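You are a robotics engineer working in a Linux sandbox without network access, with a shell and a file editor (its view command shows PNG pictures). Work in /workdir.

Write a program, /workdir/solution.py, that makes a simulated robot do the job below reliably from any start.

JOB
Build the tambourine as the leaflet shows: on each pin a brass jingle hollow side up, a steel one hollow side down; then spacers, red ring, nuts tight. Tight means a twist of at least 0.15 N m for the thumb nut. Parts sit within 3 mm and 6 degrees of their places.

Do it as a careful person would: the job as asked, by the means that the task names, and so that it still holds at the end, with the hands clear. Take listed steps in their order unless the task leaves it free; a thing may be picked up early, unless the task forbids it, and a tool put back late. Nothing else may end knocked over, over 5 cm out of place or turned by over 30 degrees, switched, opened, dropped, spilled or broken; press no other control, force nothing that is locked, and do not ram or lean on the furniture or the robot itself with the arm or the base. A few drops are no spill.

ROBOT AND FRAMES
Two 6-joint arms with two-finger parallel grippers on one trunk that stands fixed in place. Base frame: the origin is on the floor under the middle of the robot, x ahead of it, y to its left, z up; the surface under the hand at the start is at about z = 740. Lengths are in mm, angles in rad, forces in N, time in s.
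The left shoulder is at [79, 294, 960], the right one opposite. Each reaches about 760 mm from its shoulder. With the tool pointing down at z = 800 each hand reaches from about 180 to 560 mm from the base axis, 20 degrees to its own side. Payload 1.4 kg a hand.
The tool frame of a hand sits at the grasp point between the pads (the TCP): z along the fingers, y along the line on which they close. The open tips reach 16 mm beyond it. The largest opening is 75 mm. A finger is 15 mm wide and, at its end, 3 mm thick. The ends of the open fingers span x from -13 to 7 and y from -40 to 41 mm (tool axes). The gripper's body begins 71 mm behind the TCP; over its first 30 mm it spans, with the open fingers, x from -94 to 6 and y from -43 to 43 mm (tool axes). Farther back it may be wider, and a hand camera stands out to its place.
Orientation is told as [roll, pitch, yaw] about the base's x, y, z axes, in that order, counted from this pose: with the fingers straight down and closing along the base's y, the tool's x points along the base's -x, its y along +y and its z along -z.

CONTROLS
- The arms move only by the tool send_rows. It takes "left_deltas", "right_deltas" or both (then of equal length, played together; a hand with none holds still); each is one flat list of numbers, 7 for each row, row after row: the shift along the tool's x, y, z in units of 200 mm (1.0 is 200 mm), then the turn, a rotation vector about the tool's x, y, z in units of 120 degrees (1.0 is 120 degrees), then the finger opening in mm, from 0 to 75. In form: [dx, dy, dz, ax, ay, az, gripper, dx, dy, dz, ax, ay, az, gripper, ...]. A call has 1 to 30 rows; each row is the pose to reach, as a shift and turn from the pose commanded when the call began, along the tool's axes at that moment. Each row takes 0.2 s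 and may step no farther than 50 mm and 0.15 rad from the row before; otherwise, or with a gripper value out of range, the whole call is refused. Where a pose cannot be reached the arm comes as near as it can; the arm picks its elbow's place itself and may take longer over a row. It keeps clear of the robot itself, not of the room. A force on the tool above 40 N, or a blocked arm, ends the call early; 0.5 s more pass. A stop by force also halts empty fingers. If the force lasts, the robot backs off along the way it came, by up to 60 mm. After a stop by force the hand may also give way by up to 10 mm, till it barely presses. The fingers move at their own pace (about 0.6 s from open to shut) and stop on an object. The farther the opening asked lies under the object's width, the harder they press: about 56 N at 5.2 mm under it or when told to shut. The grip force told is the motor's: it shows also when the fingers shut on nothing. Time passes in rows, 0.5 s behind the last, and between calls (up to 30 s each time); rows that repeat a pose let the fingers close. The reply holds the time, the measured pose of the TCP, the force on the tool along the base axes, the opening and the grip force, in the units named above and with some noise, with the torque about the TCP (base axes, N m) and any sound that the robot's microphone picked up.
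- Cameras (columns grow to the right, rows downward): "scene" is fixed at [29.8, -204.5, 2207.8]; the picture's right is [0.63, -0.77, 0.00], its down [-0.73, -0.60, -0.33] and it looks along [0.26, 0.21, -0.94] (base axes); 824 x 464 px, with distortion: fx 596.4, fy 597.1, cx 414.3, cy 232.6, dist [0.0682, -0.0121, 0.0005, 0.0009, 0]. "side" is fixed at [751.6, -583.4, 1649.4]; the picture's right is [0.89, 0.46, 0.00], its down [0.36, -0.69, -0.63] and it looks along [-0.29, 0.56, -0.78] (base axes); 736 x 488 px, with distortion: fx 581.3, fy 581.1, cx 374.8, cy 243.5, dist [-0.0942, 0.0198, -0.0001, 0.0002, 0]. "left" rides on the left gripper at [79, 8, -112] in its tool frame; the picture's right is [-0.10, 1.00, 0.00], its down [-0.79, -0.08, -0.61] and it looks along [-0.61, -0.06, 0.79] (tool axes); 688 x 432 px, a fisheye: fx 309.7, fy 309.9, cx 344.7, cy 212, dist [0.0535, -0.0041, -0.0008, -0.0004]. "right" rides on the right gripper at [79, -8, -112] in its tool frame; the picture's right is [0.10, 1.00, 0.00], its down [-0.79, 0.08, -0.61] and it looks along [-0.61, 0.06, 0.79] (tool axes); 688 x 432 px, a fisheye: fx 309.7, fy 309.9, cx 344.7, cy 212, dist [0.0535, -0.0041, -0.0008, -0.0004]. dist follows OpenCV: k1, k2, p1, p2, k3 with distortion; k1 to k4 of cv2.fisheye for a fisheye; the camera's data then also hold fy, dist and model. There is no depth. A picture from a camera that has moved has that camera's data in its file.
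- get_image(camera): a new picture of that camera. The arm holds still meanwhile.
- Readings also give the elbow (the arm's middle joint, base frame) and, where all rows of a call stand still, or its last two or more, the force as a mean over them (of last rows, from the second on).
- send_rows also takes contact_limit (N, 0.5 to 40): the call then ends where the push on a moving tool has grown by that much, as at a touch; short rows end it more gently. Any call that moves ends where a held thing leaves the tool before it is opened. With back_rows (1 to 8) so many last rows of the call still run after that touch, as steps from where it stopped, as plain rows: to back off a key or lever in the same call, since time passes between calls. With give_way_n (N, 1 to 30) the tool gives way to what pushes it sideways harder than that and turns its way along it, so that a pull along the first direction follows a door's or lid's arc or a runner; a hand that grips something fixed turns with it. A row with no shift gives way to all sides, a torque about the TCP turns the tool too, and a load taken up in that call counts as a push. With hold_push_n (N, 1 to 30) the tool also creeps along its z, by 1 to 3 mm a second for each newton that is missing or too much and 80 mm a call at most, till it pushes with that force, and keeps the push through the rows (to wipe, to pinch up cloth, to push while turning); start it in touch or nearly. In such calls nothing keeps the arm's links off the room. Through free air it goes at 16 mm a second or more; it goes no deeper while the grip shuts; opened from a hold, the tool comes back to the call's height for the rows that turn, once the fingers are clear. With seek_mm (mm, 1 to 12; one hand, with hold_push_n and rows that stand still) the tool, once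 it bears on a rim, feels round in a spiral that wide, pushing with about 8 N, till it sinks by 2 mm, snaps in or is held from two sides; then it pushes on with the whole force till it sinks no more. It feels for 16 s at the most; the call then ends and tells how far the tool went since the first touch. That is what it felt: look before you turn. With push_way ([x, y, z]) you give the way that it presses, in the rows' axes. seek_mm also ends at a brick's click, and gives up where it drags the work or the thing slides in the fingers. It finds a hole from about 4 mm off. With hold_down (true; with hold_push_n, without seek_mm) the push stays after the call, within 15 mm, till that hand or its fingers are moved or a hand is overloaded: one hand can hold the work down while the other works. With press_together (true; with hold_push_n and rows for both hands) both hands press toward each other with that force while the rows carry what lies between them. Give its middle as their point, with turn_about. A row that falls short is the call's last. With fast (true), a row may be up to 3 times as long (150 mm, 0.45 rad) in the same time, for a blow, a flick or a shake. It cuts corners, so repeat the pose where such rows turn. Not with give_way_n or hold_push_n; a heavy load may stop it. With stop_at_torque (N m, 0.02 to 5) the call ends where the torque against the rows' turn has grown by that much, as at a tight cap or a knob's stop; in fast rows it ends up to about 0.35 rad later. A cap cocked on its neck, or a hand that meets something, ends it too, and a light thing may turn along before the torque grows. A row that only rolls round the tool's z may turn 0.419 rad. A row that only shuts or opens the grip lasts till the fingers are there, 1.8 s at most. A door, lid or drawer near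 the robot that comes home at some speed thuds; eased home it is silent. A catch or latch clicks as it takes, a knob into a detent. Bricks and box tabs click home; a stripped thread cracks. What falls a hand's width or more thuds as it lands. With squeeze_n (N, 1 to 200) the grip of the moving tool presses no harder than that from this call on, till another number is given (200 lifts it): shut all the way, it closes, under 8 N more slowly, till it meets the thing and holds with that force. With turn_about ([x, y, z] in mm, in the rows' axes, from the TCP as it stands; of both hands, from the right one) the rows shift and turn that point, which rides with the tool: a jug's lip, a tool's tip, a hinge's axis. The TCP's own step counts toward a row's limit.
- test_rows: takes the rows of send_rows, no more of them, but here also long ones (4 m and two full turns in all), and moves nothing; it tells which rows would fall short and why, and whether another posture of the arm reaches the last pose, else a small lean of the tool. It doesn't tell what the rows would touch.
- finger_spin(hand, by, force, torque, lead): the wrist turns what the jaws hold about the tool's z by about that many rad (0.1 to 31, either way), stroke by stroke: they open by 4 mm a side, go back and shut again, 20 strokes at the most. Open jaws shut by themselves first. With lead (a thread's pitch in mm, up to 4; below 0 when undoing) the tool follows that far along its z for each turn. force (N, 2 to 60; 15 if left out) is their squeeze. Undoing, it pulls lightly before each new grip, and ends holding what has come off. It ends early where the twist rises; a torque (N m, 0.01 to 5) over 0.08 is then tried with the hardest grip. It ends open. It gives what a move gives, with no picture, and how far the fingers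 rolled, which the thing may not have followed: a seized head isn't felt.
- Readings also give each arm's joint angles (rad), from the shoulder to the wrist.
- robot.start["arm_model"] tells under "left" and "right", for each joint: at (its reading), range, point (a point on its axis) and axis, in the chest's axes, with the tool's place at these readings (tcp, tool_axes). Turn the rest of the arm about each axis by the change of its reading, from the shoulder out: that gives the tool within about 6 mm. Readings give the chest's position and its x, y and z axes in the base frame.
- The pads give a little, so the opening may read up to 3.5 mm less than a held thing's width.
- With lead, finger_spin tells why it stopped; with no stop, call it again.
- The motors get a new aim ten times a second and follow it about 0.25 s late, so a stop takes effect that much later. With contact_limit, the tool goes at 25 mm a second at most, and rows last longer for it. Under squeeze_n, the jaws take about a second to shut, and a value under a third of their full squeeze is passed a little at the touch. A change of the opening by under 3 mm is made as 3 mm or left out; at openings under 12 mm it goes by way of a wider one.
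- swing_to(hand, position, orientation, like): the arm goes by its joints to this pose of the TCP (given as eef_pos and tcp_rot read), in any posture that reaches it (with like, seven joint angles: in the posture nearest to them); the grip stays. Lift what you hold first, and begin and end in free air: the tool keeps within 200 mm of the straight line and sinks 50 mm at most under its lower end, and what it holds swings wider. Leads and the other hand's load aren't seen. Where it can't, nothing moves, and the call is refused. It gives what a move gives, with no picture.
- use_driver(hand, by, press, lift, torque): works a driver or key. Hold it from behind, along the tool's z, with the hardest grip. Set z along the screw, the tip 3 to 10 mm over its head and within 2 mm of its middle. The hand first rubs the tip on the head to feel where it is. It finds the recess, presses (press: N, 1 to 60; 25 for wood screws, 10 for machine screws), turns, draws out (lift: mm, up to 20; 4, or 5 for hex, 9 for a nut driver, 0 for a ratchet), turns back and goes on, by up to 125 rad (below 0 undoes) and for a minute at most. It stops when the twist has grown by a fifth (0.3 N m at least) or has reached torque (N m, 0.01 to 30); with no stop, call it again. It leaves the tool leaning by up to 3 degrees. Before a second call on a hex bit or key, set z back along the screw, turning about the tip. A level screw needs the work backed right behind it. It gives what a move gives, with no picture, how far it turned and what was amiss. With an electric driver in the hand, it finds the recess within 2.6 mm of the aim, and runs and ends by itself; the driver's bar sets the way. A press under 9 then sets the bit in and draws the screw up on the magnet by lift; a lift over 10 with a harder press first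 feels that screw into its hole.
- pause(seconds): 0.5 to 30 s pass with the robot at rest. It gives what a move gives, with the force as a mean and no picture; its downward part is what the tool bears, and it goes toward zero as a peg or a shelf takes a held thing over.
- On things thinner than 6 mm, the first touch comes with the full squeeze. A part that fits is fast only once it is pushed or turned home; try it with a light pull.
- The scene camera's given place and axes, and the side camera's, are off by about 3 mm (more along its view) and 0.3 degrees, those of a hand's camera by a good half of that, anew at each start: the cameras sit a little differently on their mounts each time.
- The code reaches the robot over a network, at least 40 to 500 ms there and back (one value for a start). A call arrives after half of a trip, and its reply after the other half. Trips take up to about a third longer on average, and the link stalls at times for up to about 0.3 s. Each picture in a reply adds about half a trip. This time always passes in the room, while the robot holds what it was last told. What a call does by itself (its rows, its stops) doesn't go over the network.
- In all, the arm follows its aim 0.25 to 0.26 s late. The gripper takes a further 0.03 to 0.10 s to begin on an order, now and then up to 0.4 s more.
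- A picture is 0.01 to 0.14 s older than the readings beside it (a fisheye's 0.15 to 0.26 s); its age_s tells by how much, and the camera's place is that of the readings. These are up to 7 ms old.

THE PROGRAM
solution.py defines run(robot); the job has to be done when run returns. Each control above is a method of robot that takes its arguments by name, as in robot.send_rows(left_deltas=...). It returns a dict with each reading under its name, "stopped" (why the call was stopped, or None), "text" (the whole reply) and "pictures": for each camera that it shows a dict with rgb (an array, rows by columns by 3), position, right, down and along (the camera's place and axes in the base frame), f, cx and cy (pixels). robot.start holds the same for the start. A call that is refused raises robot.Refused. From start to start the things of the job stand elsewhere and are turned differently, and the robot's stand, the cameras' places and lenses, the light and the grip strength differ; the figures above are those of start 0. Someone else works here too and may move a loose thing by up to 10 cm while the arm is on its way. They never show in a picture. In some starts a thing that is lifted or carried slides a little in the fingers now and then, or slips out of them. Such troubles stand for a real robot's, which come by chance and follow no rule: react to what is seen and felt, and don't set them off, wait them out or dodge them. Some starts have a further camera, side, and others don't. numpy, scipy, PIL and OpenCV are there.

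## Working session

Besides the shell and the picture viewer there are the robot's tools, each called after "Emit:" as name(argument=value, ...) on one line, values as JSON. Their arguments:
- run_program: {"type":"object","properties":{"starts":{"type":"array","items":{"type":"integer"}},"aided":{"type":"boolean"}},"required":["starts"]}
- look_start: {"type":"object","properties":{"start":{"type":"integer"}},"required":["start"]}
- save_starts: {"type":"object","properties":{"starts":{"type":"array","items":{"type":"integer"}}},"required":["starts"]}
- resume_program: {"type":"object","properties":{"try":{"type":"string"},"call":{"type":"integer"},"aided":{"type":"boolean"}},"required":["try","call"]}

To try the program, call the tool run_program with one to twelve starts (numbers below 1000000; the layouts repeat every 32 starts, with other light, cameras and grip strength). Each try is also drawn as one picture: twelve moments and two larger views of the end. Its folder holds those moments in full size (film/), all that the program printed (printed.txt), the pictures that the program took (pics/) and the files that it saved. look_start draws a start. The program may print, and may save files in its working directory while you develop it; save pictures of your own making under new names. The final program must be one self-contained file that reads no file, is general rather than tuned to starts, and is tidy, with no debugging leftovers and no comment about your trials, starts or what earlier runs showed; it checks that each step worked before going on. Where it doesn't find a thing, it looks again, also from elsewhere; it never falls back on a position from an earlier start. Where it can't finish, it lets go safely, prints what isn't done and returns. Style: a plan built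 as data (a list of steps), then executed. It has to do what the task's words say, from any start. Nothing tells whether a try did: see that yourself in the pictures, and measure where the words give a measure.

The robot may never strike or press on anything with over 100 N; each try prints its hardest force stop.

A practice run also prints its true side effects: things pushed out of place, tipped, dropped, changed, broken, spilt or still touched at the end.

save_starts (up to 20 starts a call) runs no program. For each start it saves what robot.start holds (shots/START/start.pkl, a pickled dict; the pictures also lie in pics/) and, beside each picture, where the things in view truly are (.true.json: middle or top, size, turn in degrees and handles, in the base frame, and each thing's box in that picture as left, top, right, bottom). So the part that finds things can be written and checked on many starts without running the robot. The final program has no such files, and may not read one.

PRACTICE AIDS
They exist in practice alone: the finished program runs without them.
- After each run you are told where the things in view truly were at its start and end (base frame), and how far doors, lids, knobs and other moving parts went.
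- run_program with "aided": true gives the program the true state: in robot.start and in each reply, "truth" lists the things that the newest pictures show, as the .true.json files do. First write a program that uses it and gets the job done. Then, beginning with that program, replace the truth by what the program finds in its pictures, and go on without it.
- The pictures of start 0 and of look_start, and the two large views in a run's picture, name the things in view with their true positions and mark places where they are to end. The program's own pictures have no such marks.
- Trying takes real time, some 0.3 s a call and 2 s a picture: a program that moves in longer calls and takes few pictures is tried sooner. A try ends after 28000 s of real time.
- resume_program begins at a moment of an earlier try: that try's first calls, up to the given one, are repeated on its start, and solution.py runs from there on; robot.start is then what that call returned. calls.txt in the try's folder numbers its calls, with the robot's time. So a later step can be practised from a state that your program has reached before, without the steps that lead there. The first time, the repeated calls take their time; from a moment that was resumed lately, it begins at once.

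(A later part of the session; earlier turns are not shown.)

```bash
cd /workdir && cat src/40_arm.py
```

```text
# -------------------------------------------------------------------------------------------- arms

SHOULDER, WRIST, FINE = np.array([0, 1, 0, 0, 0, 0]), np.array([0, 0, 0, 0, 1, 1]), [1, 4, 5]
# A landmark's name, the joints' readings, the camera's place and axes as they were reckoned, and the pose seen.
Sighting = namedtuple("Sighting", "name q p R pose")


class Arm:
    """One arm. Poses are true ones: the joints' readings are put right by what the camera has shown."""

    FRICTION = np.array([0.009, 0.022, 0.013, 0.012, 0.013, 0.011])
    FLEX = np.array([0, 0.9, 1.8, 10.5, 8, 0]) / 1000
    ZERO_SPREAD = np.array([0.008, 0.008, 0.008, 0.07, 0.07, 0.07])
    RUN_UP = np.array([0.020, 0.050, 0.040, 0.040, 0.030, 0.030])
    STIFFNESS = np.array([80, 80, 80, 10, 10, 10]) * 1000.0  # N mm for each radian short of the aim

    def __init__(self, robot, side):
        start = robot.start
        self.robot, self.side = robot, side
        self.chain = Chain(start["arm_model"][side], np.array(start["chest position"]))
        self.shoulder = self.chain.points[0]
        self.zero, self.flex, self.offset = -self.FLEX * self.chain.load(self.chain.rest), self.FLEX, np.zeros(3)
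        self.take(start)
        self.aim, self.grip, self.adrift = self.q.copy(), 75.0, True
        view, (p, R) = View(start["pictures"][side]), self.chain.pose(self.q)
        self.told_mount = self.mount = R.T @ (view.p - p), R.T @ view.R
        self.lags, self.sightings, self.held, self.wall = [], [], None, NEAREST_WALL
        self.lens = view
        view.p, view.R = self.mount
        for body in gripper_bodies(45):
            view.cover(view.free, body, 5)

    def take(self, reply):
        """Note a reply's readings. The tool's place is read more finely than the joints, and refines them."""
        q = np.array(reply[self.side + "_joint angles"])[Chain.USED]
        p, _, rates = self.chain.jacobian(q)
        rates = rates[:3]
        self.q = q + rates.T @ np.linalg.solve(rates @ rates.T + 1e3 * np.eye(3), reply[self.side + "_eef_pos"] - p)
        self.opening = reply[self.side + "_opening"]
        self.force, self.torque = (np.array(reply[self.side + key]) for key in ("_force", "_torque"))
        CLOCK[0] = reply["clock"]  # DEV
        return reply

    def true(self, q):
        """The joints' true angles at these readings: their zeros are off, and they bend under the arm's weight."""
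        return q + self.zero + self.flex * self.chain.load(q)

    def pose(self, q=None):
        p, R = self.chain.pose(self.true(self.q if q is None else q))
        return p + self.offset, R

    def skeleton(self, q):
        """The tool's true position and axes, and the joints' true places."""
        p, R, joints, _ = self.chain.frames(self.true(q))
        return p + self.offset, R, joints + self.offset

    def rates(self, q, local=np.zeros(3)):
        """How far a point of the tool moves for each radian of each joint."""
        return self.chain.jacobian(self.true(q), local)[2][:3]

    def point(self, local, q=None):
        p, R = self.pose(q)
        return p + local @ R.T

    def facing(self, heading):
        """An easy posture with the arm pointing this way and the fingers down."""
        more = wrap(heading - bearing(self.chain.points[3] - self.shoulder)) * self.chain.axes[0, 2]
        return np.array([self.chain.rest[0] + more, 0.4, 1.65, 1.09, np.pi / 2, 0])

    def joints_for(self, p, R, near=None, margin=0.03):
        """Readings at which the tool truly has this pose, or None if it is out of reach."""
        near = self.facing(bearing(p - self.shoulder)) if near is None else near
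        true, miss = self.chain.solve(p - self.offset, R, self.true(near), -0.2)
        q = 2 * true - self.true(true)
        q += true - self.true(q)
        inside = (q > self.chain.range[:, 0] + margin).all() and (q < self.chain.range[:, 1] - margin).all()
        return q if miss < 0.5 and inside else None

    def at_ease(self, p, R, margin, outward=22.0):
        """Readings for a pose from which the hand can also go straight up and a little outward, or None."""
        q = self.joints_for(p, R, margin=margin)
        beyond = p + 25 * UP + outward * ray(bearing(p - self.shoulder))
        return q if q is not None and self.joints_for(beyond, R, q) is not None else None

    def lag(self, q, way):
        """How far each joint stays behind its aim after turning this way; with no way, its sag."""
        sides = []
        for sign in (1, -1):
            total, weight = 0.03 * sign * self.FRICTION, np.full(6, 0.03)
            for age, (where, ways, lag) in enumerate(self.lags[::-1]):
                share = (ways == sign) * 0.95 ** age * (np.exp(-norm(where[1:5] - q[1:5]) / 0.12) + 0.02)
                total, weight = total + share * lag, weight + share
            sides.append(total / weight)
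        return np.where(way > 0, sides[0], np.where(way < 0, sides[1], (sides[0] + sides[1]) / 2))

    def play(self, aims, grip=None, **options):
        """Send joint aims as rows. Steps too long for one row are split."""
        self.grip = self.grip if grip is None else float(np.clip(grip, 0, 75))
        low, high = self.chain.range.T
        rows, last = [], self.aim
        for aim in np.clip(aims, low + 0.003, high - 0.003):
            (p0, R0), (p1, R1) = self.chain.pose(last), self.chain.pose(aim)
            parts = int(max(norm(p1 - p0) / 46, norm(turn_of(R0.T @ R1)) / 0.143) / (2.8 if "fast" in options else 1)) + 1
            rows += [last + (aim - last) * k / parts for k in range(1, parts + 1)]
            last = aim
        while rows:
            count = len(rows) if len(rows) <= 30 else min(30, len(rows) - 16)
            (p0, R0), deltas = self.chain.pose(self.aim), []
            for aim in rows[:count]:
                p, R = self.chain.pose(aim)
                deltas += [*(R0.T @ (p - p0) / 200), *(turn_of(R0.T @ R) / np.radians(120)), self.grip]
            reply = self.take(self.robot.send_rows(**{self.side + "_deltas": [float(d) for d in deltas]}, **options))
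            self.aim, rows = aim, rows[count:]
            if reply["stopped"] or "out of reach" in reply["text"]:
                self.aim, self.adrift = self.q.copy(), True
                say("ADRIFT", self.side, reply["stopped"], repr(reply["text"][-300:]))  # DEV
                if "left the tool" in (reply["stopped"] or ""):
                    self.held = None
                if reply["stopped"] and "torque grew" not in reply["stopped"]:
                    raise Trouble(f"the {self.side} hand stopped: {reply['stopped']}")
                break
        return reply

    def anchor(self):
        """In free air, make the commanded pose known again after a call that left it unknown."""
        if self.adrift:
            self.aim = self.q.copy()
            p, R = self.chain.pose(self.aim)
            with contextlib.suppress(self.robot.Refused):
                self.take(self.robot.swing_to(
                    hand=self.side, position=p.tolist(), like=np.insert(self.aim, 2, 0).tolist(),
                    orientation=Rotation.from_matrix(R @ FINGERS_DOWN).as_euler("xyz").tolist()))
                self.adrift = False

    def follow(self, path, grip=None, settle=4, press=0.0, **options):
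        """Run along joint waypoints, leading each joint by its friction and by what it takes to press down (N).

        After `settle` more rows the leads are eased off.
        """
        path = np.array([self.q, *path])
        steps, goal = np.diff(path, axis=0), path[-1]
        forth, back, sag = (self.lag(goal, np.full(6, way)) for way in (1, -1, 0))
        way, aims = np.zeros(6), []
        for index, step in enumerate(steps):
            ahead = path[min(index + 3, len(steps))] - path[index]
            way = np.where((np.abs(ahead) > 0.002) & (ahead * step > 0), np.sign(step), way)
            aims.append(path[index + 1] + np.where(way > 0, forth, np.where(way < 0, back, sag))
                        - press * self.rates(path[index + 1])[2] / self.STIFFNESS)
        self.way, self.lead = way, aims[-1]
        return self.play(aims + ([aims[-1]] * settle + [goal + sag] if settle else []), grip, **options)

    def line(self, p, R, step, start=None):
        """Joint waypoints along the straight line to a pose."""
        q = self.q if start is None else start
        p0, R0 = self.pose(q)
        swing = turn_of(R0.T @ R)
        count = int(max(norm(p - p0) / step, norm(swing) / 0.12)) + 1
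        path = []
        for k in range(1, count + 1):
            q = self.joints_for(p0 + (p - p0) * k / count, R0 @ turn(swing * k / count), q, 0)
            if q is None:
                raise Trouble(f"the {self.side} hand cannot reach {np.round(p)}")
            path.append(q)
        return path

    def upward(self, q, by, step=35.0):
        """Joint waypoints straight up; where the arm is at its stretch, the shoulder alone lifts the hand."""
        count, path = int(by / step) + 1, []
        for _ in range(count):
            p, R = self.pose(q)
            straight = self.joints_for(p + by / count * UP, R, q)
            if straight is None or norm(straight - q) > 0.4:
                straight = q + SHOULDER * by / count / self.rates(q)[2, 1]
            q = straight
            path.append(q)
        return path

    def move(self, p, R, step=35.0, **options):
        """Go straight to a pose."""
        return self.follow(self.line(p, R, step), **options)

    def rise(self, by, step=35.0, **options):
        return self.follow(self.upward(self.q, by, step), **{"settle": 0, **options})

    def circle(self, centre, by, shift, step=0.13):
        """Joint waypoints that turn the hand clockwise about an upright axis while that shifts, as far as they can."""
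        (p, R), count, path = self.pose(), int(abs(by) / step) + 1, [self.q]
        for k in range(1, count + 1):
            swing = turn(-by * k / count * UP)
            q = self.joints_for(centre + swing @ (p - centre) + shift * k / count, swing @ R, path[-1], 0.05)
            if q is None:
                break
            path.append(q)
        return path[1:]

    def route(self, goal):
        """Joint waypoints that rise clear of the parts, cross over and come down on the goal."""
        if self.adrift:
            if self.pose()[0][2] < CROSSING - 30:
                self.rise(CROSSING - 20 - self.pose()[0][2])
            self.anchor()
        (p0, R0), (p1, R1) = self.pose(), self.pose(goal)
        if gap(p0, p1) < 30 and norm(turn_of(R0.T @ R1)) < 0.3 and p0[2] > p1[2] - 10:
            return [self.q + (goal - self.q) * k / 2 for k in (1, 2)]
        up = self.upward(self.q, CROSSING - p0[2], 40) if p0[2] < CROSSING - 10 else [self.q]
        down = self.upward(goal, CROSSING - p1[2], 30)[::-1] if p1[2] < CROSSING - 10 else []
        start, end = up[-1], (down + [goal])[0]
        count = int(max(norm(p1 - p0) / 40, np.abs(end - start).max() / 0.125)) + 1
        across = [start + (end - start) * k / count for k in range(1, count)]
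        heights = np.linspace(self.pose(start)[0][2], self.pose(end)[0][2], count + 1)[1:]
        across = [q + SHOULDER * (z - self.pose(q)[0][2]) / self.rates(q)[2, 1] for q, z in zip(across, heights)]
        return up + across + down + [goal]

    def reach(self, p, R):
        goal = self.joints_for(p, R)
        if goal is None:
            raise Trouble(f"the {self.side} hand cannot reach {np.round(p)}")
        return goal

    def travel(self, p, R, **options):
        """Go to a pose over the top of everything."""
        return self.follow(self.route(self.reach(p, R)), **options)

    def approach(self, p, R, drop=25.0, learn=True, **options):
        """Come down on a pose slowly, every joint after a run-up of its own, so that its lag is known."""
        goal = self.reach(p, R)
        rates = self.rates(goal)
        back = self.upward(goal, drop)[-1] - goal
        signs = np.where(np.abs(back) > self.RUN_UP / 2, np.sign(back), 0)
        ways = [np.where(signs, signs, way) for way in itertools.product((1, -1), repeat=6)]
        back = min((way * np.clip(np.abs(back), self.RUN_UP, 1.5 * self.RUN_UP) for way in ways),
                   key=lambda back: norm(rates @ back - drop * UP))
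        reply = self.follow(self.route(goal + back) + [goal + back * k / 7 for k in range(7, -1, -1)], **options)
        if learn and not self.adrift:
            self.lags = self.lags[-40:] + [(goal, self.way, self.lead - self.q)]
        say("  approach", self.side, (self.q - goal) * 1000, self.pose()[0] - p)  # DEV
        return reply

    def swing_onto(self, local, target, joints=FINE):
        """Joint angles that bring points of the tool nearest to their targets by these joints alone."""
        q, points = self.q.copy(), np.atleast_2d(local)
        weight = np.tile([1, 1, 0.3], len(points))
        for _ in range(4):
            rates = np.vstack([self.rates(q, point)[:, joints] for point in points])
            q[joints] += np.linalg.lstsq(rates * weight[:, None], (target - self.point(local, q)).ravel() * weight,
                                         rcond=None)[0]
        return q

    def shift(self, change, rows=1, hold=4, relax=True):
        """Turn some joints by so much and leave the others at rest in the middle of their friction."""
        rest = self.q + self.lag(self.q, 0 * change)
        rest = np.clip(self.aim, rest - 0.4 * self.FRICTION, rest + 0.4 * self.FRICTION)
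        led = np.where(change, self.q + self.lag(self.q, np.sign(change)), rest)
        aims = [led + change * k / rows for k in range(1, rows + 1)] + [led + change] * hold
        return self.play(aims + [np.where(change, self.q + change + self.lag(self.q, 0 * change), rest)] * relax)

    def line_up(self, local, target):
        """Turn the wrist till the shoulder's arc leads points of the tool through their targets."""
        for slack in (0.3, 0.45, 0.6, 0.8):
            change = (self.swing_onto(local, target) - self.q) * WRIST
            rates = np.array([self.rates(self.q, point) for point in np.atleast_2d(local)])
            misses = rates @ change
            if norm(misses - rates[..., 1] * misses[:, 2].mean() / rates[:, 2, 1].mean(), axis=1).max() < slack:
                break
            change *= np.abs(change) * norm(rates, axis=1).max(0) > 0.2
            before = self.q  # DEV
            self.shift(change)
            say("      nudge", change[4:] * 1000, (self.q - before) * 1000)  # DEV

    def dip(self, local, height, relax=False):
        """Bring a point of the tool to this height by the shoulder alone; what stops it is pressed lightly."""
        by = height - self.point(local)[2]
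        return self.shift(SHOULDER * by / self.rates(self.q, local)[2, 1], int(abs(by) / 6) + 1, 2, relax)

    def set_grip(self, opening, rows=5, **options):
        return self.play([self.aim] * rows, opening, **options)

    def look(self):
        """A picture from the hand, with the camera's true place and the gripper blanked out."""
        reply = self.robot.get_image(camera=self.side)
        view = View(reply["pictures"][self.side])
        view.truth, view.told = reply.get("truth"), (view.p, view.R)  # DEV
        view.q = self.q
        view.tool = p, R = self.pose()
        view.p, view.R = p + R @ self.mount[0], R @ self.mount[1]
        for body in gripper_bodies(self.opening):
            view.cover(view.free, body @ R.T + p, 5)
        return view

    def would_see(self, points, p, R):
        """Which of the points the camera shows past the gripper with the tool at this pose."""
        return sample(self.lens.free, self.lens.pixels((points - p) @ R)[None])[0] > 0.5

    def crowding(self, q, opening, obstacles):
        """How deep (mm) the hand would come into the room's bounds or into upright cylinders (x, y, radius, top)."""
        p, R, joints = self.skeleton(q)
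        half, wide = opening / 2, max(opening / 2 + 25, 45)
        side = [(7, half, 17), (-5, half + 3, 17), (7, half + 7, 0), (-20, half + 7, 0), (7, half + 14, -25),
                (-41, half + 14, -25), (8, wide, -63), (-94, wide, -63), (93, 22, -103)]
        body = np.vstack([side, np.multiply(side, [1, -1, 1])]) @ R.T + p
        x, y, z = np.vstack([body, joints[3] + [45, 45, 0], joints[4] + [35, 35, 0], joints[4] - [35, 0, 0]]).T
        depth = [TABLE + 5 - z[[8, 17]], (200 - x) * (z > 800) * (np.abs(y) < 430),
                 2 * (y - self.wall + 18), 0.2 * (x - 725 - 0.5 * (z - TABLE))]
        for ox, oy, radius, top in obstacles:
            depth.append(np.minimum(radius + 7 - np.hypot(x - ox, y - oy), top + 5 - z))
        return sum(max(0.0, part.max()) for part in depth)

    def calibrate(self, landmarks):
        """Fit the arm's zeros, bending and place and the camera's mount to the sightings of flat-lying rings.

        landmarks maps a name to (Pose, spread of its place in mm). However far the wrist's zeros are off, the
        fingertips are read about right in an easy posture. Gives the refined poses and each sighting's misfit.
        """
        names = [name for name in landmarks if any(name == sighting.name for sighting in self.sightings)]
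        slack = np.diag([0.0015, 0.0015, 0.004, 0.8, 0.8, 0.4]) ** 2
        whiten = [np.linalg.cholesky(np.linalg.inv(np.linalg.inv(pose.weight + 1e-4 * np.eye(6)) + slack)).T
                  for *_, pose in self.sightings]
        easy = self.facing(-0.2 * np.sign(self.shoulder[1]))
        easy_load, *loads = (self.chain.load(q) for q in [easy] + [sighting.q for sighting in self.sightings])
        spread = np.r_[self.ZERO_SPREAD, 0.35 * self.FLEX, [1.6] * 3, [0.003] * 3, 5, 5, 4,
                       np.ravel([[landmarks[name][1]] * 2 + [0.1] for name in names])]

        def unpack(x):
            v = x * spread
            flex = self.FLEX + v[6:12]
            zero = v[:6] - 0.5 * flex * easy_load
            offset = v[18:21] + self.chain.pose(easy)[0] - self.chain.pose(easy + zero + flex * easy_load)[0]
            mount = self.told_mount[0] + v[12:15], turn(v[15:18]) @ self.told_mount[1]
            places = {n: Pose(landmarks[n][0].t + [*m[:2], 0], turn(m[2] * UP) @ landmarks[n][0].R)
                      for n, m in zip(names, v[21:].reshape(-1, 3))}
            return zero, flex, offset, mount, places

        def misses(x):
            zero, flex, offset, mount, places = unpack(x)
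            out = []
            for (name, q, eye, axes, pose), white, load in zip(self.sightings, whiten, loads):
                p, R = self.chain.pose(q + zero + flex * load)
                into = axes @ (R @ mount[1]).T
                t = eye + into @ (places[name].t - p - offset - R @ mount[0])
                out.append(white @ np.r_[turn_of(into @ places[name].R @ pose.R.T), t - pose.t])
            return np.reshape(out, (-1, 6))

        x, weights = np.zeros(len(spread)), 1.0
        for _ in range(2):
            x = least_squares(lambda x: np.r_[x, (weights * misses(x)).ravel()], x, max_nfev=6).x
            weights = (1 + (misses(x) / 2.5) ** 2) ** -0.5
        self.zero, self.flex, self.offset, self.mount, places = unpack(x)
        return places, norm(misses(x), axis=1)
```

```bash
cd /workdir && cat src/50_bench.py
```

```text
# ------------------------------------------------------------------ knowing where everything lies

MIDDLE = np.array([500.0, 50.0, TABLE])
SURE = {"pin ring": 0.45, "red ring": 0.4, "brass jingle": 0.4, "steel jingle": 0.55, "spacer": 0.55, "nut": 0.62}
ROUGH = [0.06, 0.06, 0.06, 20, 20, 20]


def level(pose):
    """The pose of a ring laid flat on the table."""
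    return Pose(at_height(pose.t, TABLE), turn(pose.yaw * UP))


def turned_like(pose, yaw, period):
    """The pose turned about its axis by whole periods to come nearest to this yaw."""
    pose.R = pose.R @ turn((yaw + wrap(pose.yaw - yaw, period) - pose.yaw) * UP)
    return pose


def support(pose, votes):
    """The weight of the votes (yaw, weight) that have a ring's studs or wide holes where this pose has them."""
    return sum(weight for yaw, weight in votes if abs(wrap(yaw - pose.yaw, 3 * POST_STEP)) < POST_STEP / 2)


def voted(pose, votes):
    return max((Pose(pose.t, pose.R @ turn(k * POST_STEP * UP)) for k in (0, 1, -1)),
               key=lambda trial: support(trial, votes))


def bare_mat(view):
    """Where on a grid over the top the picture shows bare mat from well above, and the grid's points."""
    mat, free, points = plan_view(view, view.colours["mat"], np.array([400, 200]), TABLE + 2, 680, 4.0)
    return (mat * free > 0.4) & (norm(points - view.p, axis=2) < 1.8 * (view.p[2] - TABLE)), points


class Bench:
    """The two arms and what their cameras and the fixed ones know of the work top."""

    def __init__(self, robot):
        self.robot = robot
        self.left, self.right = Arm(robot, "left"), Arm(robot, "right")
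        self.cameras = [name for name in ("scene", "side") if name in robot.start["pictures"]]
        self.loose = {kind: [] for kind in LOOKS}
        self.mirages = {kind: [] for kind in LOOKS}  # where a thing seemed to lie, but a closer look found none
        self.views, self.landmarks = [], {}
        self.ring, self.ring_lost, self.capped = None, False, False
        self.fitted = [[] for _ in range(9)]

    def park(self, arm):
        side = np.sign(arm.shoulder[1])
        place = np.array([210, 420 * side, 960])
        if norm(arm.pose()[0] - place) > 40:
            arm.travel(place, attitude(0.5 * side, 0), settle=0)

    def make_room_for(self, arm):
        self.park(self.left if arm is self.right else self.right)

    def note(self, view, centre=MIDDLE, reach=750.0, kinds=LOOKS):
        """Add the loose things that a picture shows to those known."""
        for kind in kinds:
            for place, _ in spot(view, kind, centre, reach, SURE[kind]):
                built_in = self.ring and "ring" not in kind and abs(gap(place, self.ring.t) - BOLT_CIRCLE) < 18
                if not built_in:
                    self.forget(kind, place)
                    self.loose[kind].append(place)
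        self.views = self.views[-5:] + [view]
        mat, points = bare_mat(view)
        self.left.wall = points[0, mat.sum(0) > 25, 1].max(initial=self.left.wall)

    def forget(self, kind, place):
        apart = 150 if "ring" in kind else 30
        self.loose[kind] = [known for known in self.loose[kind] if gap(known, place) > apart]

    def overview(self):
        """Look over the whole top with the fixed cameras, the arms out of their way."""
        for arm in (self.left, self.right):
            self.park(arm)
        self.loose, self.views = {kind: [] for kind in LOOKS}, []
        for camera in self.cameras[::-1]:
            reply = self.robot.get_image(camera=camera)
            view = View(reply["pictures"][camera])
            for arm in (self.left, self.right):
                p, R, joints = arm.skeleton(arm.q)
                hand = p - 90 * R[:, 2]
                for a, b, size in ((*joints[1:3], 45), (*joints[2:4], 45), (joints[3], hand, 70),
                                   (hand, p, 55), (hand, hand - 70 * R[:, 0], 70), (hand, p + R @ arm.mount[0], 35)):
                    corners = size * np.array(list(itertools.product((1, -1), repeat=3)))
                    view.cover(view.free, np.vstack([a + corners, b + corners]), 1)
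            self.note(view)
        say("overview", {k: np.round(v)[:, :2].tolist() for k, v in self.loose.items() if v})  # DEV

    def look_down(self, arm, place, height=930.0):
        """A picture of a place from high up, from as near as the hand can come."""
        way = place - arm.shoulder
        self.make_room_for(arm)
        for radius in np.arange(min(norm(way[:2]) + 10, 560), 150, -30):
            for lean in (0, 0.2, 0.4):
                p, R = at_height(arm.shoulder + radius * ray(bearing(way)), height), attitude(bearing(way), lean)
                q = arm.joints_for(p, R, margin=0.08)
                if q is not None and arm.crowding(q, 75, []) < 3:
                    arm.travel(p, R)
                    return arm.look()
        raise Trouble(f"the {arm.side} hand cannot look at {np.round(place)}")

    def sweep(self, arm, enough):
        """Search the arm's side of the top with its own camera till enough is found."""
        side = np.sign(arm.shoulder[1])
        for x, y in ((300, 300), (330, 80), (310, 520), (520, 450), (560, 250), (500, 50)):
            if enough():
                return
            place = np.array([x, y * side, TABLE])
            self.note(self.look_down(arm, place), place, 260.0)

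    def find(self, arm, kind):
        """The nearest loose thing of a kind; if none is known it is looked for."""
        def likely():
            return [place for place in self.loose[kind] if all(gap(place, one) > 25 for one in self.mirages[kind])]

        if not likely():
            self.overview()
            self.sweep(arm, likely)
        if not self.loose[kind]:
            raise Trouble(f"no loose {kind} is to be seen")
        return min(likely() or self.loose[kind], key=lambda place: gap(place, arm.shoulder))

    def obstacles(self, around, skip=None):
        """Upright cylinders (x, y, radius, top) for what stands near a place, but for the thing at `skip`."""
        found = []
        for kind, places in self.loose.items():
            for place in places:
                if kind in PARTS:
                    found.append((*place[:2], PARTS[kind].radius, TABLE + PARTS[kind].stored + PARTS[kind].half))
                elif skip is None or gap(place, skip) > 30:
                    found += [(*point[:2], 12, TABLE + BLACK_HEIGHT)
                              for point in place + BOLT_CIRCLE * ray(np.arange(24) * np.pi / 12)]
        if self.ring and (skip is None or gap(self.ring.t, skip) > 30):
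            found += [(*self.ring.post(index, 0)[:2], 5, TABLE + (STUD_TOP if index in STUDS else PIN_TOP))
                      for index in range(9)]
        return [one for one in found if gap(one, around) < 200 and (skip is None or gap(one, skip) > 12)]

    def room(self, ignore=()):
        """Grid points of the top and the width of bare mat round each; the discs in `ignore` count as bare."""
        bare = 0
        for view in self.views:
            mat, points = bare_mat(view)
            bare = bare | mat
        bare = cv2.medianBlur(bare.astype(np.uint8), 3)
        for x, y, radius, _ in self.obstacles(np.array([350, 150])) + self.obstacles(np.array([350, 400])):
            bare[np.hypot(points[..., 0] - x, points[..., 1] - y) < radius] = 0
        for place, radius in ignore:
            bare[norm(points[..., :2] - place[:2], axis=2) < radius] = 1
        return points, 4 * cv2.distanceTransform(bare, cv2.DIST_L2, 5)

    def ring_model(self):
        """Outline, colour test and marks by which the tambourine shows at this stage."""
        bare = 23.0 if any(self.fitted[index] for index in PINS) else 14.0
        posts = [index for index in (STUDS if self.capped else range(9)) if "nut" not in self.fitted[index]]
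        hidden = [(BOLT_CIRCLE * ray(index * POST_STEP) + (PARTS[kind].seat + PARTS[kind].half) * UP,
                   PARTS[kind].radius + 3) for index in range(9) for kind in self.fitted[index]]
        if self.capped:
            top = RED_SEAT + RED_HEIGHT
            return (ring_outline(RED_SEAT, top, RED_BEVEL, [disc for disc in hidden if disc[0][2] > top]), red_edge,
                    lambda view, pose: post_marks(view, pose, posts) + hole_marks(view, pose, PINS, top))
        return ring_outline(hidden=hidden), black_edge, lambda view, pose: post_marks(view, pose, posts, bare)

    def seated_marks(self, view, weight):
        """The middles of the topmost parts on the posts, as marks for the fit."""
        marks = []
        for index, kinds in enumerate(self.fitted):
            for kind in kinds[-1:]:
                seat = BOLT_CIRCLE * ray(index * POST_STEP) + PARTS[kind].seat * UP
                seen = see_part(view, kind, Pose(self.ring.place(seat)), [0.01, 0.01, 0.01, 3, 3, 0.5], (6, 4, 3, 2))
                if seen.share > 0.6 and seen.count > 20:
                    marks.append(([seat] * 2, [view.pixels(seen.t)] * 2, np.eye(2), [weight] * 2))
        return marks

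    @staticmethod
    def turn_to_pins(view, pose):
        return turn_to_holes(view, pose, RED_SEAT + RED_HEIGHT, PINS)

    def see_ring(self, view, covered=False):
        """The tambourine's pose in a hand's picture, or None unless it shows about where it was."""
        outline, test, marks = self.ring_model()
        fixed = [] if self.capped else self.seated_marks(view, 2.0 if covered else 1.2)
        spread = np.array([0.003, 0.003, 0.03, 5, 5, 3.5 if covered or self.capped else 2.2])
        start = adjust(view, *join(*fixed), self.ring, self.ring, spread, 1.5)[0] if len(fixed) > 1 else None
        if self.capped:
            start = self.turn_to_pins(view, fit(view, outline, test, self.ring, spread, (20, 12, 6, 3)))
        pose = fit(view, outline, test, start if self.capped else self.ring, spread,
                   (6 if start else 9, 5, 3, 2, 2), start, marks, fixed)
        found = len(marks(view, pose)) + len(fixed)
        say("    ring", round(pose.share, 2), pose.count, found, pose.t - self.ring.t, turn_of(pose.R @ self.ring.R.T) * 57.3)  # DEV
        if pose.share < 0.55 or pose.count + 5 * len(fixed) < 20 or found < 1:
            return None
        self.ring = level(pose)
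        return pose

    def lose_ring(self):
        self.ring_lost = True
        raise Trouble("the tambourine is not where it was")

    def sight(self, view, kind, near, spread):
        """A ring's pose in a hand's picture, wherever it lies near a place, and how sure its turn is."""
        built, nuts = kind == "pin ring", [index for index in STUDS if "nut" in self.fitted[index]]
        outline, test, marks = self.ring_model() if built else (RED_OUTLINE, red_edge, hole_marks)
        for place, _ in spot(view, "red ring" if built and self.capped else kind, near, 140.0, 0.12)[:2]:
            pose = fit(view, ring_outline() if built and not self.capped else outline, test, Pose(place), spread,
                       (22, 14, 8, 4, 3))
            if built and nuts:
                pose, sure = turn_to_nuts(view, pose, nuts, self.ring.yaw)
                pose = self.turn_to_pins(view, pose)
            elif built:
                pose, sure = turn_to_posts(view, pose, STUDS if self.capped else range(9),
                                           23.0 if any(self.fitted) else 14.0)
                pose, sure = turned_like(pose, self.ring.yaw if self.ring else 0, 3 * POST_STEP), sure / 14
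            else:
                pose, sure = turn_to_wide_holes(view, pose)
            pose = fit(view, outline, test, pose, spread, (3, 2, 2), extra=marks)
            say("  sight", kind, round(pose.share, 2), pose.count, round(sure, 1), pose.t, turn_of(pose.R)[:2] * 57.3, round(np.degrees(pose.yaw), 1))  # DEV
            if pose.share > 0.55 and pose.count > 45:
                return pose, sure
        return None, 0.0

    def viewpoints(self, arm, centre):
        """Varied poses from which the hand's camera sees much of a ring."""
        rim = centre + BOLT_CIRCLE * ray(np.arange(18) * np.pi / 9)
        facing, poses = bearing(centre - arm.shoulder), []
        for turned, lean, height in ((0, 0, 880), (1.1, 0, 825), (-1.1, 0, 825), (0, 0.55, 830), (0.6, 0.3, 860),
                                     (-0.6, 0.3, 860), (0, 0, 820)):
            options = []
            for back, more in itertools.product(range(-60, 300, 30), (0, 0.2, 0.4)):
                R = attitude(facing + turned, lean + more)
                p = at_height(centre - back * ray(facing) + 30 * ray(facing + turned), height)
                q = arm.joints_for(p, R, margin=0.12)
                if q is not None and arm.crowding(q, 75, []) < 3:
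                    options.append((arm.would_see(rim, p, R).sum() - gap(p, centre) / 40 - 5 * more, back, more, p, R))
            if options and max(options)[0] > 4:
                poses.append(max(options)[3:])
        return poses

    def sightings(self, arm, kind, place):
        """Look at a ring from one side after another; gives each picture, the pose in it, and how sure its turn is."""
        self.make_room_for(arm)
        for p, R in self.viewpoints(arm, place):
            if arm.joints_for(p, R) is not None:
                arm.approach(p, R, grip=75)
                view = arm.look()
                seen, sure = self.sight(view, kind, place, ROUGH)
                if sure > 0.6:
                    yield view, seen, sure

    def study(self, arm, count, spread):
        """Look at the pin ring from several sides, which gives both its pose and the arm's true geometry."""
        place = self.ring.t if self.ring else self.find(arm, "pin ring")
        name, pose, votes = len(self.landmarks), None, []
        for view, seen, sure in self.sightings(arm, "pin ring", place):
            self.landmarks.setdefault(name, (Pose(place, level(seen).R), spread))
            votes.append((seen.yaw, sure))
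            seen = turned_like(seen, self.landmarks[name][0].yaw, POST_STEP)
            arm.sightings.append(Sighting(name, view.q, view.p, view.R, seen))
            places, misfits = arm.calibrate(self.landmarks)
            pose = places[name]
            say("   misfits", misfits, pose.t - place)  # DEV
            if misfits.max() > 16 or gap(pose.t, place) > 10 + 3 * spread:
                del arm.sightings[-len(votes):]
                arm.calibrate(self.landmarks)
                votes = []
                break
            if len(votes) == count:
                break
        if len(votes) < 2:
            self.loose["pin ring"] = []
            raise Trouble("the pin ring is not where it was seen")
        say("studied", arm.side, pose.t, np.degrees(pose.yaw), arm.zero * 1000, arm.offset)  # DEV
        return voted(pose, votes)

    def locate(self, arm, kind, place):
        """A ring's pose from the hand's pictures, as many as it takes to be sure of its turn."""
        votes = []
        for _, seen, sure in self.sightings(arm, kind, place):
            votes.append((seen.yaw, sure))
            pose = voted(level(seen), votes)
            if support(pose, votes) > 1.2 + 0.5 * sum(sure for _, sure in votes):
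                break
        if not votes:
            self.loose[kind] = []
            raise Trouble(f"the {kind} is not where it was seen")
        return pose
```

```bash
cd /workdir && cat src/60_job.py
```

```text
# ------------------------------------------------------------------------------- handling small parts

PAD = np.array([-1.0, 0.0, 10.0])  # the point between the fingertips at which parts are held
LEANS = np.arange(0, 0.99, 0.06)
WIDE = 9, 7, 5, 3, 2, 2
PECKS = (0, 0), (0, 0), (0, 0), (-2, 0), (2, 0), (0, 1.8), (0, -1.8), (-4, 0), (4, 0)


def tip_drop(R):
    """How far the lowest corner of the fingertips lies below the point at which parts are held."""
    return max(-R[2] @ (np.array([x, 0, 17]) - PAD) for x in (-5, 7))


def hand_at(part, origin, R):
    """The tool's place for holding a part that lies with its origin there, the fingertips clear of the ground."""
    return origin + max(0.0, tip_drop(R) - part.room) * UP - R @ PAD


def jaws_for(part):
    return min(2 * part.radius + 24, 70)


def lean_of(R):
    return np.arccos(np.clip(abs(R[2, 2]), 0, 1))


def carried(frame, pose):
    """The base frame's pose of what has this pose in the frame (position, axes)."""
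    return Pose(frame[0] + frame[1] @ pose.t, frame[1] @ pose.R, pose.share, pose.count)


def within(frame, pose):
    """A pose told in the frame (position, axes)."""
    return carried((-frame[1].T @ frame[0], frame[1].T), pose)


def see_part(view, kind, prior, spread, reaches):
    return fit(view, part_outline(kind), EDGES[kind], prior, spread, reaches)


def see_lying(view, kind, origin, slack):
    """The pose of a part that lies flat near this origin, its distance from the camera unsure by the slack."""
    sight, best = (origin - view.p) / norm(origin - view.p), Pose(origin)
    for deeper in (0, 1.5, -1.5):
        start = Pose(origin + deeper * slack * sight)
        trial = see_part(view, kind, start, [0.01, 0.01, 0.01, slack, slack, slack], WIDE)
        best = trial if trial.share > best.share + 0.05 else best
        if best.share > 0.85:
            break
    return best


def see_in_hand(view, kind, held):
    """The pose in the tool's frame of a part that was held so; it may have slid or turned between the fingers.

    One picture tells little of the part's distance, so it is free to shift one way only: across the line
    of sight, or down where it has slid.
    """
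    down, view = -view.tool[1][2], view.told_in(view.tool)
    trust = 0.9 if kind == "steel jingle" else 0.4  # in the hole rather than the outline: steel mirrors what is near

    def seen_from(start, way, spread, tilting):
        frame = np.zeros(3), turn([0, -np.arctan2(way[2], way[0]), 0])
        seen, start = view.told_in(frame), within(frame, start)
        pose = see_part(seen, kind, start, [tilting, tilting, 0.02, spread, 0.4, 0.05], (4, 3, 2, 2))
        eye = eye_marks(seen, pose, *EYES[kind])
        if eye:
            spread = np.array([1e-4, 1e-4, 1e-4, 3, 3, 0.01])
            centred = adjust(seen, *join(*eye), pose, pose, spread, 3.0)[0]
            if norm(centred.t - pose.t) < 2 * trust:
                pose.t, pose.share = pose.t + trust * (centred.t - pose.t), pose.share + 0.4
        return carried(frame, pose)

    across = np.cross([0, 1, 0], held.t - view.p)
    best = first = seen_from(held, across, 0.7, 0.002 if kind == "steel jingle" else 0.02)
    if first.share < 0.7:
        for slide, tilt in itertools.product((0, 2.5, -2.5, 5, -5, 8), (0, -0.15, 0.15, -0.35, 0.35)):
            trial = seen_from(Pose(held.t + slide * down, turn([0, tilt, 0]) @ held.R), down, 1.5, 0.04)
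            trial.share -= 0.3 * abs(tilt)
            best = trial if trial.share > max(best.share, first.share + 0.25) else best
    return best


class Handwork(Bench):
    """Taking, putting down and threading jingles, spacers and nuts."""

    def __init__(self, robot):
        super().__init__(robot)
        # How much farther from the camera than they looked the held parts have been; steel glares, and looks large.
        self.depth_errors = {kind: [2.8 if kind == "steel jingle" else 0.0] for kind in PARTS}
        self.depth_error = 0.0

    def grasp_attitude(self, arm, part, origin, lean, opening):
        """The best attitude with this lean for taking or putting down a part, or None."""
        facing, around, options = bearing(origin - arm.shoulder), self.obstacles(origin, origin), []
        for turned in np.arange(-1.8, 1.81, 0.2):
            R = attitude(facing + turned, lean)
            q = arm.at_ease(hand_at(part, origin, R), R, 0.12)
            if q is not None and q[2] > 1.0 - lean:  # a stretched elbow lands badly; leaning spares it
                options.append((arm.crowding(q, opening, around) + abs(turned), turned, R))
        return min(options)[2] if options and min(options)[0] < 14 else None

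    def post_attitude(self, arm, kind, index, lean, worst=8.0):
        """The best attitude with this lean for putting a part on a post, or None."""
        part = PARTS[kind]
        origin = self.ring.post(index, part.tip - part.mouth)
        rim = self.ring.t + BOLT_CIRCLE * ray(np.arange(36) * np.pi / 18) + BLACK_HEIGHT * UP
        worth = np.exp(-norm(rim - origin, axis=1) / 120)
        facing, around, options = bearing(origin - arm.shoulder), self.obstacles(origin, origin), []
        for turned in np.arange(-1.8, 1.81, 0.15):
            R = attitude(facing + turned, lean)
            p = origin - R @ PAD
            q = arm.at_ease(p - 10 * UP, R, 1.6 / worst)
            if q is not None:
                roll = norm(np.linalg.pinv(arm.rates(q, PAD)[:, FINE])[2, :2])
                cost = (arm.crowding(q, 2 * part.radius + 10, around) + 60 * roll
                        - 0.5 * worth @ arm.would_see(rim, p + 20 * UP, R) - 3 * turned * (kind == "nut"))
                options += [(cost, turned, R)] if roll < 0.05 else []
        return min(options)[2] if options and min(options)[0] < worst else None

    def least_lean(self, arm, kind, place, index=None):
        """The most upright attitude for taking a part that also serves for putting it on a post, or None."""
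        part = PARTS[kind]
        for lean in LEANS:
            R = self.grasp_attitude(arm, part, at_height(place, TABLE + part.stored), lean, jaws_for(part))
            if R is not None and (index is None or self.post_attitude(arm, kind, index, lean) is not None):
                return R
        return None

    def fetch(self, arm, kind, place, index=None):
        """Pick up the part that lies near a place."""
        part = PARTS[kind]
        opening, origin = jaws_for(part), at_height(place, TABLE + part.stored)
        self.make_room_for(arm)
        for _ in range(4):
            R = self.least_lean(arm, kind, origin, index)
            if R is None:
                raise Trouble(f"the {kind} at {np.round(place)} is out of reach")
            arm.follow(arm.route(arm.upward(arm.reach(hand_at(part, origin, R), R), 35)[-1]), grip=75)
            view = arm.look()
            self.forget(kind, place)
            self.note(view, origin, 130.0, [kind])
            near = [known for known in self.loose[kind] if gap(known, origin) < 130]
            if not near:
                self.mirages[kind].append(place)
                raise Trouble(f"the {kind} is not where it was seen")
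            place = min(near, key=lambda known: gap(known, origin))
            seen = see_lying(view, kind, at_height(place, origin[2]), 7.0)
            t = truth_of(view, kind, origin)  # DEV
            say("  fetch", arm.side, kind, np.round(place[:2]), "lean", round(lean_of(R), 2), round(seen.share, 2), seen.count, seen.t - at_height(place, origin[2]), t and seen.t - t["centre"])  # DEV
            moved, origin = gap(place, origin), seen.t if seen.share > 0.4 else at_height(place, origin[2])
            if moved < 20:
                break
        bias = np.zeros(3)
        for slack in (2.0, 2.3, 2.6, 2.9, 3.2, 3.5):
            arm.approach(hand_at(part, origin, R) - bias, R, grip=opening)
            bias = 0.5 * (arm.pose()[0] - hand_at(part, origin, R) + bias) * (slack > 2)
            seen = see_lying(arm.look(), kind, origin, 4.0)
            say("  around", round(seen.share, 2), seen.count, seen.t - origin, arm.pose()[0] - hand_at(part, seen.t, R))  # DEV
            if seen.share < 0.35:
                self.mirages[kind].append(place)
                arm.rise(30, 10)
                raise Trouble(f"the {kind} does not show between the fingers")
            origin = seen.t
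            if np.abs(arm.pose()[0] - hand_at(part, origin, R)).max() < slack:
                break
        else:
            raise Trouble(f"the fingers do not come to rest round the {kind}")
        held = within(arm.pose(), Pose(origin))
        arm.set_grip(0, squeeze_n=40)
        say("  closed", arm.opening, held.t)  # DEV
        if abs(arm.opening - 2 * part.radius + 1) > 3:
            arm.set_grip(opening)
            arm.rise(30, 10)
            raise Trouble(f"the fingers missed the {kind}")
        arm.held = kind, Pose(held.t * [1, 0, 1], held.R)
        self.depth_error = np.mean(self.depth_errors[kind])
        self.forget(kind, place)
        arm.rise(16, 6)

    def let_go(self, arm, by=12.0):
        """Open the fingers a little and draw the hand away upward."""
        arm.shift(np.zeros(6), hold=0)
        arm.set_grip(arm.opening + by, 4)
        arm.held = None
        arm.rise(30, 10)

    def free_place(self, near, keep_off=()):
        """A bare place for a small part, close to a place, where the left hand reaches straight down."""
        points, room = self.room()
        cost = norm(points[..., :2] - near[:2], axis=2) + 20 * np.clip(50 - room, 0, None)
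        cost += 20 * np.clip(norm(points[..., :2] - self.left.shoulder[:2], axis=2) - 430, 0, None)
        cost += 20 * np.clip(300 - points[..., 0], 0, None) + 20 * np.clip(points[..., 1] - 520, 0, None)
        for centre in keep_off:
            cost += 20 * np.clip(165 - norm(points[..., :2] - centre[:2], axis=2), 0, None)
        return at_height(points[np.unravel_index(cost.argmin(), cost.shape)], TABLE)

    def put_down(self, arm, place):
        """Stand the small part that the hand holds on the mat."""
        kind, held = arm.held
        origin = at_height(place, TABLE + PARTS[kind].fallen)
        R = self.grasp_attitude(arm, PARTS[kind], origin, lean_of(held.R), 2 * PARTS[kind].radius + 12)
        if R is None:
            raise Trouble(f"the {kind} cannot be put down at {np.round(place)}")
        arm.approach(origin + 5 * UP - R @ held.t, R)
        arm.dip(held.t, origin[2] - 2)
        self.loose[kind].append(at_height(arm.point(held.t), TABLE))
        self.let_go(arm)

    def ring_past(self, arm, view):
        """The tambourine's pose from a picture in which the held part hides some of it, or None."""
        part, held = PARTS[arm.held[0]], carried(view.tool, arm.held[1])
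        view.cover(view.free, held.place(np.vstack([
            (part.radius + 1) * ray(np.arange(12) * np.pi / 6) + z * UP for z in (-part.half - 1, part.half + 2)])), 2)
        return self.see_ring(view)

    def measure(self, arm, index):
        """From one picture: the held part's mouth (tool frame), the post's tip, and the line of sight."""
        view = arm.look()
        kind, held = arm.held[0], see_in_hand(view, *arm.held)
        say("    held", round(held.share, 2), held.count, held.t, turn_of(view.tool[1] @ held.R)[:2] * 57.3)  # DEV
        if held.share < 0.35:
            raise Trouble(f"the {kind} does not show between the fingers")
        arm.held = kind, held
        seen, ring = carried(view.tool, held), self.ring_past(arm, view) or self.lose_ring()
        mouth = seen.place(PARTS[kind].mouth * UP)
        sight = (mouth - view.p) / norm(mouth - view.p)
        a, b = truth_of(view, kind, mouth), truth_of(view, "pin ring", mouth)  # DEV
        record(arm=arm.side, kind=kind, index=index, call=CALLS[0], p=view.p, R=view.R, tool=view.tool, opening=arm.opening, seen=seen, ring=ring, fitted=[list(f) for f in self.fitted], a=a, b=b, capped=self.capped)  # DEV
        if a and b and gap(a["centre"], mouth) < 20:  # DEV
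            e = (seen.t - ring.post(index, 0)) - (np.array(a["centre"]) - at_height(b["centre"], 740) - (self.ring.post(index, 0) - self.ring.t))  # DEV
            h = ray(bearing(sight))  # DEV
            say("    TRUTH", kind, np.array([e @ h, e @ np.cross(UP, h), e[2]]), round(np.degrees(np.arccos(-sight[2]))))  # DEV
        p, R = view.tool
        return R.T @ (mouth + self.depth_error * sight - p), ring.post(index, PARTS[kind].tip), sight

    def hover(self, arm, index):
        """Hold the part level over a post, so that the wrist alone can line it up. Gives what measure does."""
        kind, held = arm.held
        part = PARTS[kind]
        attitudes = (self.post_attitude(arm, kind, index, max(lean_of(held.R) + more, 0), worst)
                     for worst in (8, 14) for more in (0, -0.04, 0.04, -0.08, 0.08))
        R = next((R for R in attitudes if R is not None), None)
        if R is None:
            raise Trouble(f"post {index} is out of reach")
        self.make_room_for(arm)
        mouth, tip = held.place(part.mouth * UP), self.ring.post(index, part.tip)
        for _ in range(4):
            touch = arm.reach(tip - R @ mouth, R)
            arm.approach(*arm.pose(touch + SHOULDER * 22 / arm.rates(touch, mouth)[2, 1]), drop=15)
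            mouth, tip, sight = self.measure(arm, index)
            axis = R @ arm.held[1].R[:, 2]
            say("   hover", (arm.swing_onto(mouth, tip) - arm.q)[FINE] * 1000, arm.point(mouth) - tip)  # DEV
            if axis[2] < np.cos(0.09):
                R = turn(np.cross(axis, UP)) @ R
            elif (np.abs(arm.swing_onto(mouth, tip) - arm.q)[4:] < [0.04, 0.18]).all():
                break
        return mouth, tip, sight

    def thread(self, arm, index):
        """Bring the held part's hole over the tip of a post and down onto it, feeling about if it bears on it."""
        kind, part, sunk = arm.held[0], PARTS[arm.held[0]], False
        mouth, tip, sight = self.hover(arm, index)
        ahead = ray(bearing(sight))
        aside = np.cross(UP, ahead)
        for forth, across in PECKS:
            arm.line_up(mouth, tip + forth * ahead + across * aside)
            for push in (9, 13):
                arm.dip(mouth, tip[2] - push)
                e = arm.point(mouth) - tip  # DEV
                say("   dip", push, np.array([e @ ahead, e @ aside, e[2]]), arm.force)  # DEV
                if not 1.5 < tip[2] - arm.point(mouth)[2] < part.sink + 0.8:
                    break
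            view = arm.look()
            expected = carried(view.tool, arm.held[1])
            seen = see_part(view, kind, expected, [0.02, 0.02, 0.01, 0.7, 0.7, 0.7], (3, 2, 2))
            offset = arm.point(mouth) - tip
            say("   contact", np.array([offset @ ahead, offset @ aside, offset[2]]), round(seen.share, 2), seen.count, seen.t - expected.t, "depth %.1f" % self.depth_error)  # DEV
            if kind == "nut" and offset[2] < -7.5:
                self.lose_ring()
            if offset[2] < -part.sink and norm(offset[:2]) < 7:
                if sunk or (seen.share > 0.25 and norm(seen.t - expected.t) < 1.8):
                    self.depth_errors[kind].append(self.depth_error)
                    return
                sunk = True
            elif -3 < offset[2] < 7:
                self.depth_error += 0.9 * offset[2]
            arm.dip(mouth, tip[2] + 14, relax=True)
            before = arm.held[1].t
            mouth, tip, sight = self.measure(arm, index)
            sunk &= norm(arm.held[1].t - before) < 1.5
            if arm.pose()[1][2] @ arm.held[1].R[:, 2] < np.cos(0.14):
                mouth, tip, sight = self.hover(arm, index)
        raise Trouble(f"the {kind} does not go onto post {index}")

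    def is_seated(self, arm, kind, index):
        """Whether a picture from the hand shows the part in its place on the post."""
        arm.rise(10, settle=3)
        view = arm.look()
        seat = Pose((self.see_ring(view) or self.ring).post(index, PARTS[kind].seat))
        seen = see_part(view, kind, seat, [0.05, 0.05, 0.01, 3, 3, 1.5], WIDE)
        t = truth_of(view, kind, seat.t)  # DEV
        say("  seated", kind, index, round(seen.share, 2), seen.count, seen.t - seat.t, "brass %.2f" % coverage(view, "brass", seat, 8, 19), t and (t["centre"], t["tilt"], t["foot_top_z"]))  # DEV
        if kind == "steel jingle":
            return coverage(view, "brass", seat, 8, 19) < 0.06
        return seen.share > 0.4 and norm(seen.t - seat.t) < 6

    def take_for(self, kind, index):
        """Pick up a part for a post, with the hand that has to lean less for it."""
        options = []
        for arm in (self.right, self.left) if "jingle" in kind else (self.left,):
            place = self.find(arm, kind)
            R = self.least_lean(arm, kind, place, index)
            if R is not None:
                options.append((lean_of(R) + 0.15 * len(options), arm.side, arm, place))
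        if not options:
            raise Trouble(f"no {kind} is within reach")
        arm, place = min(options)[2:]
        self.fetch(arm, kind, place, index)
        return arm

    def slip_on(self, kind, index):
        """Put a jingle or a spacer on a post."""
        arm = self.right if self.right.held else self.left if self.left.held else self.take_for(kind, index)
        self.thread(arm, index)
        if kind == "spacer":
            p, R = arm.pose()
            arm.move(p - 12 * UP, R, 4, settle=1)
        self.let_go(arm)
        if not self.is_seated(arm, kind, index):
            raise Trouble(f"the {kind} is not on post {index}")
        self.fitted[index].append(kind)
```

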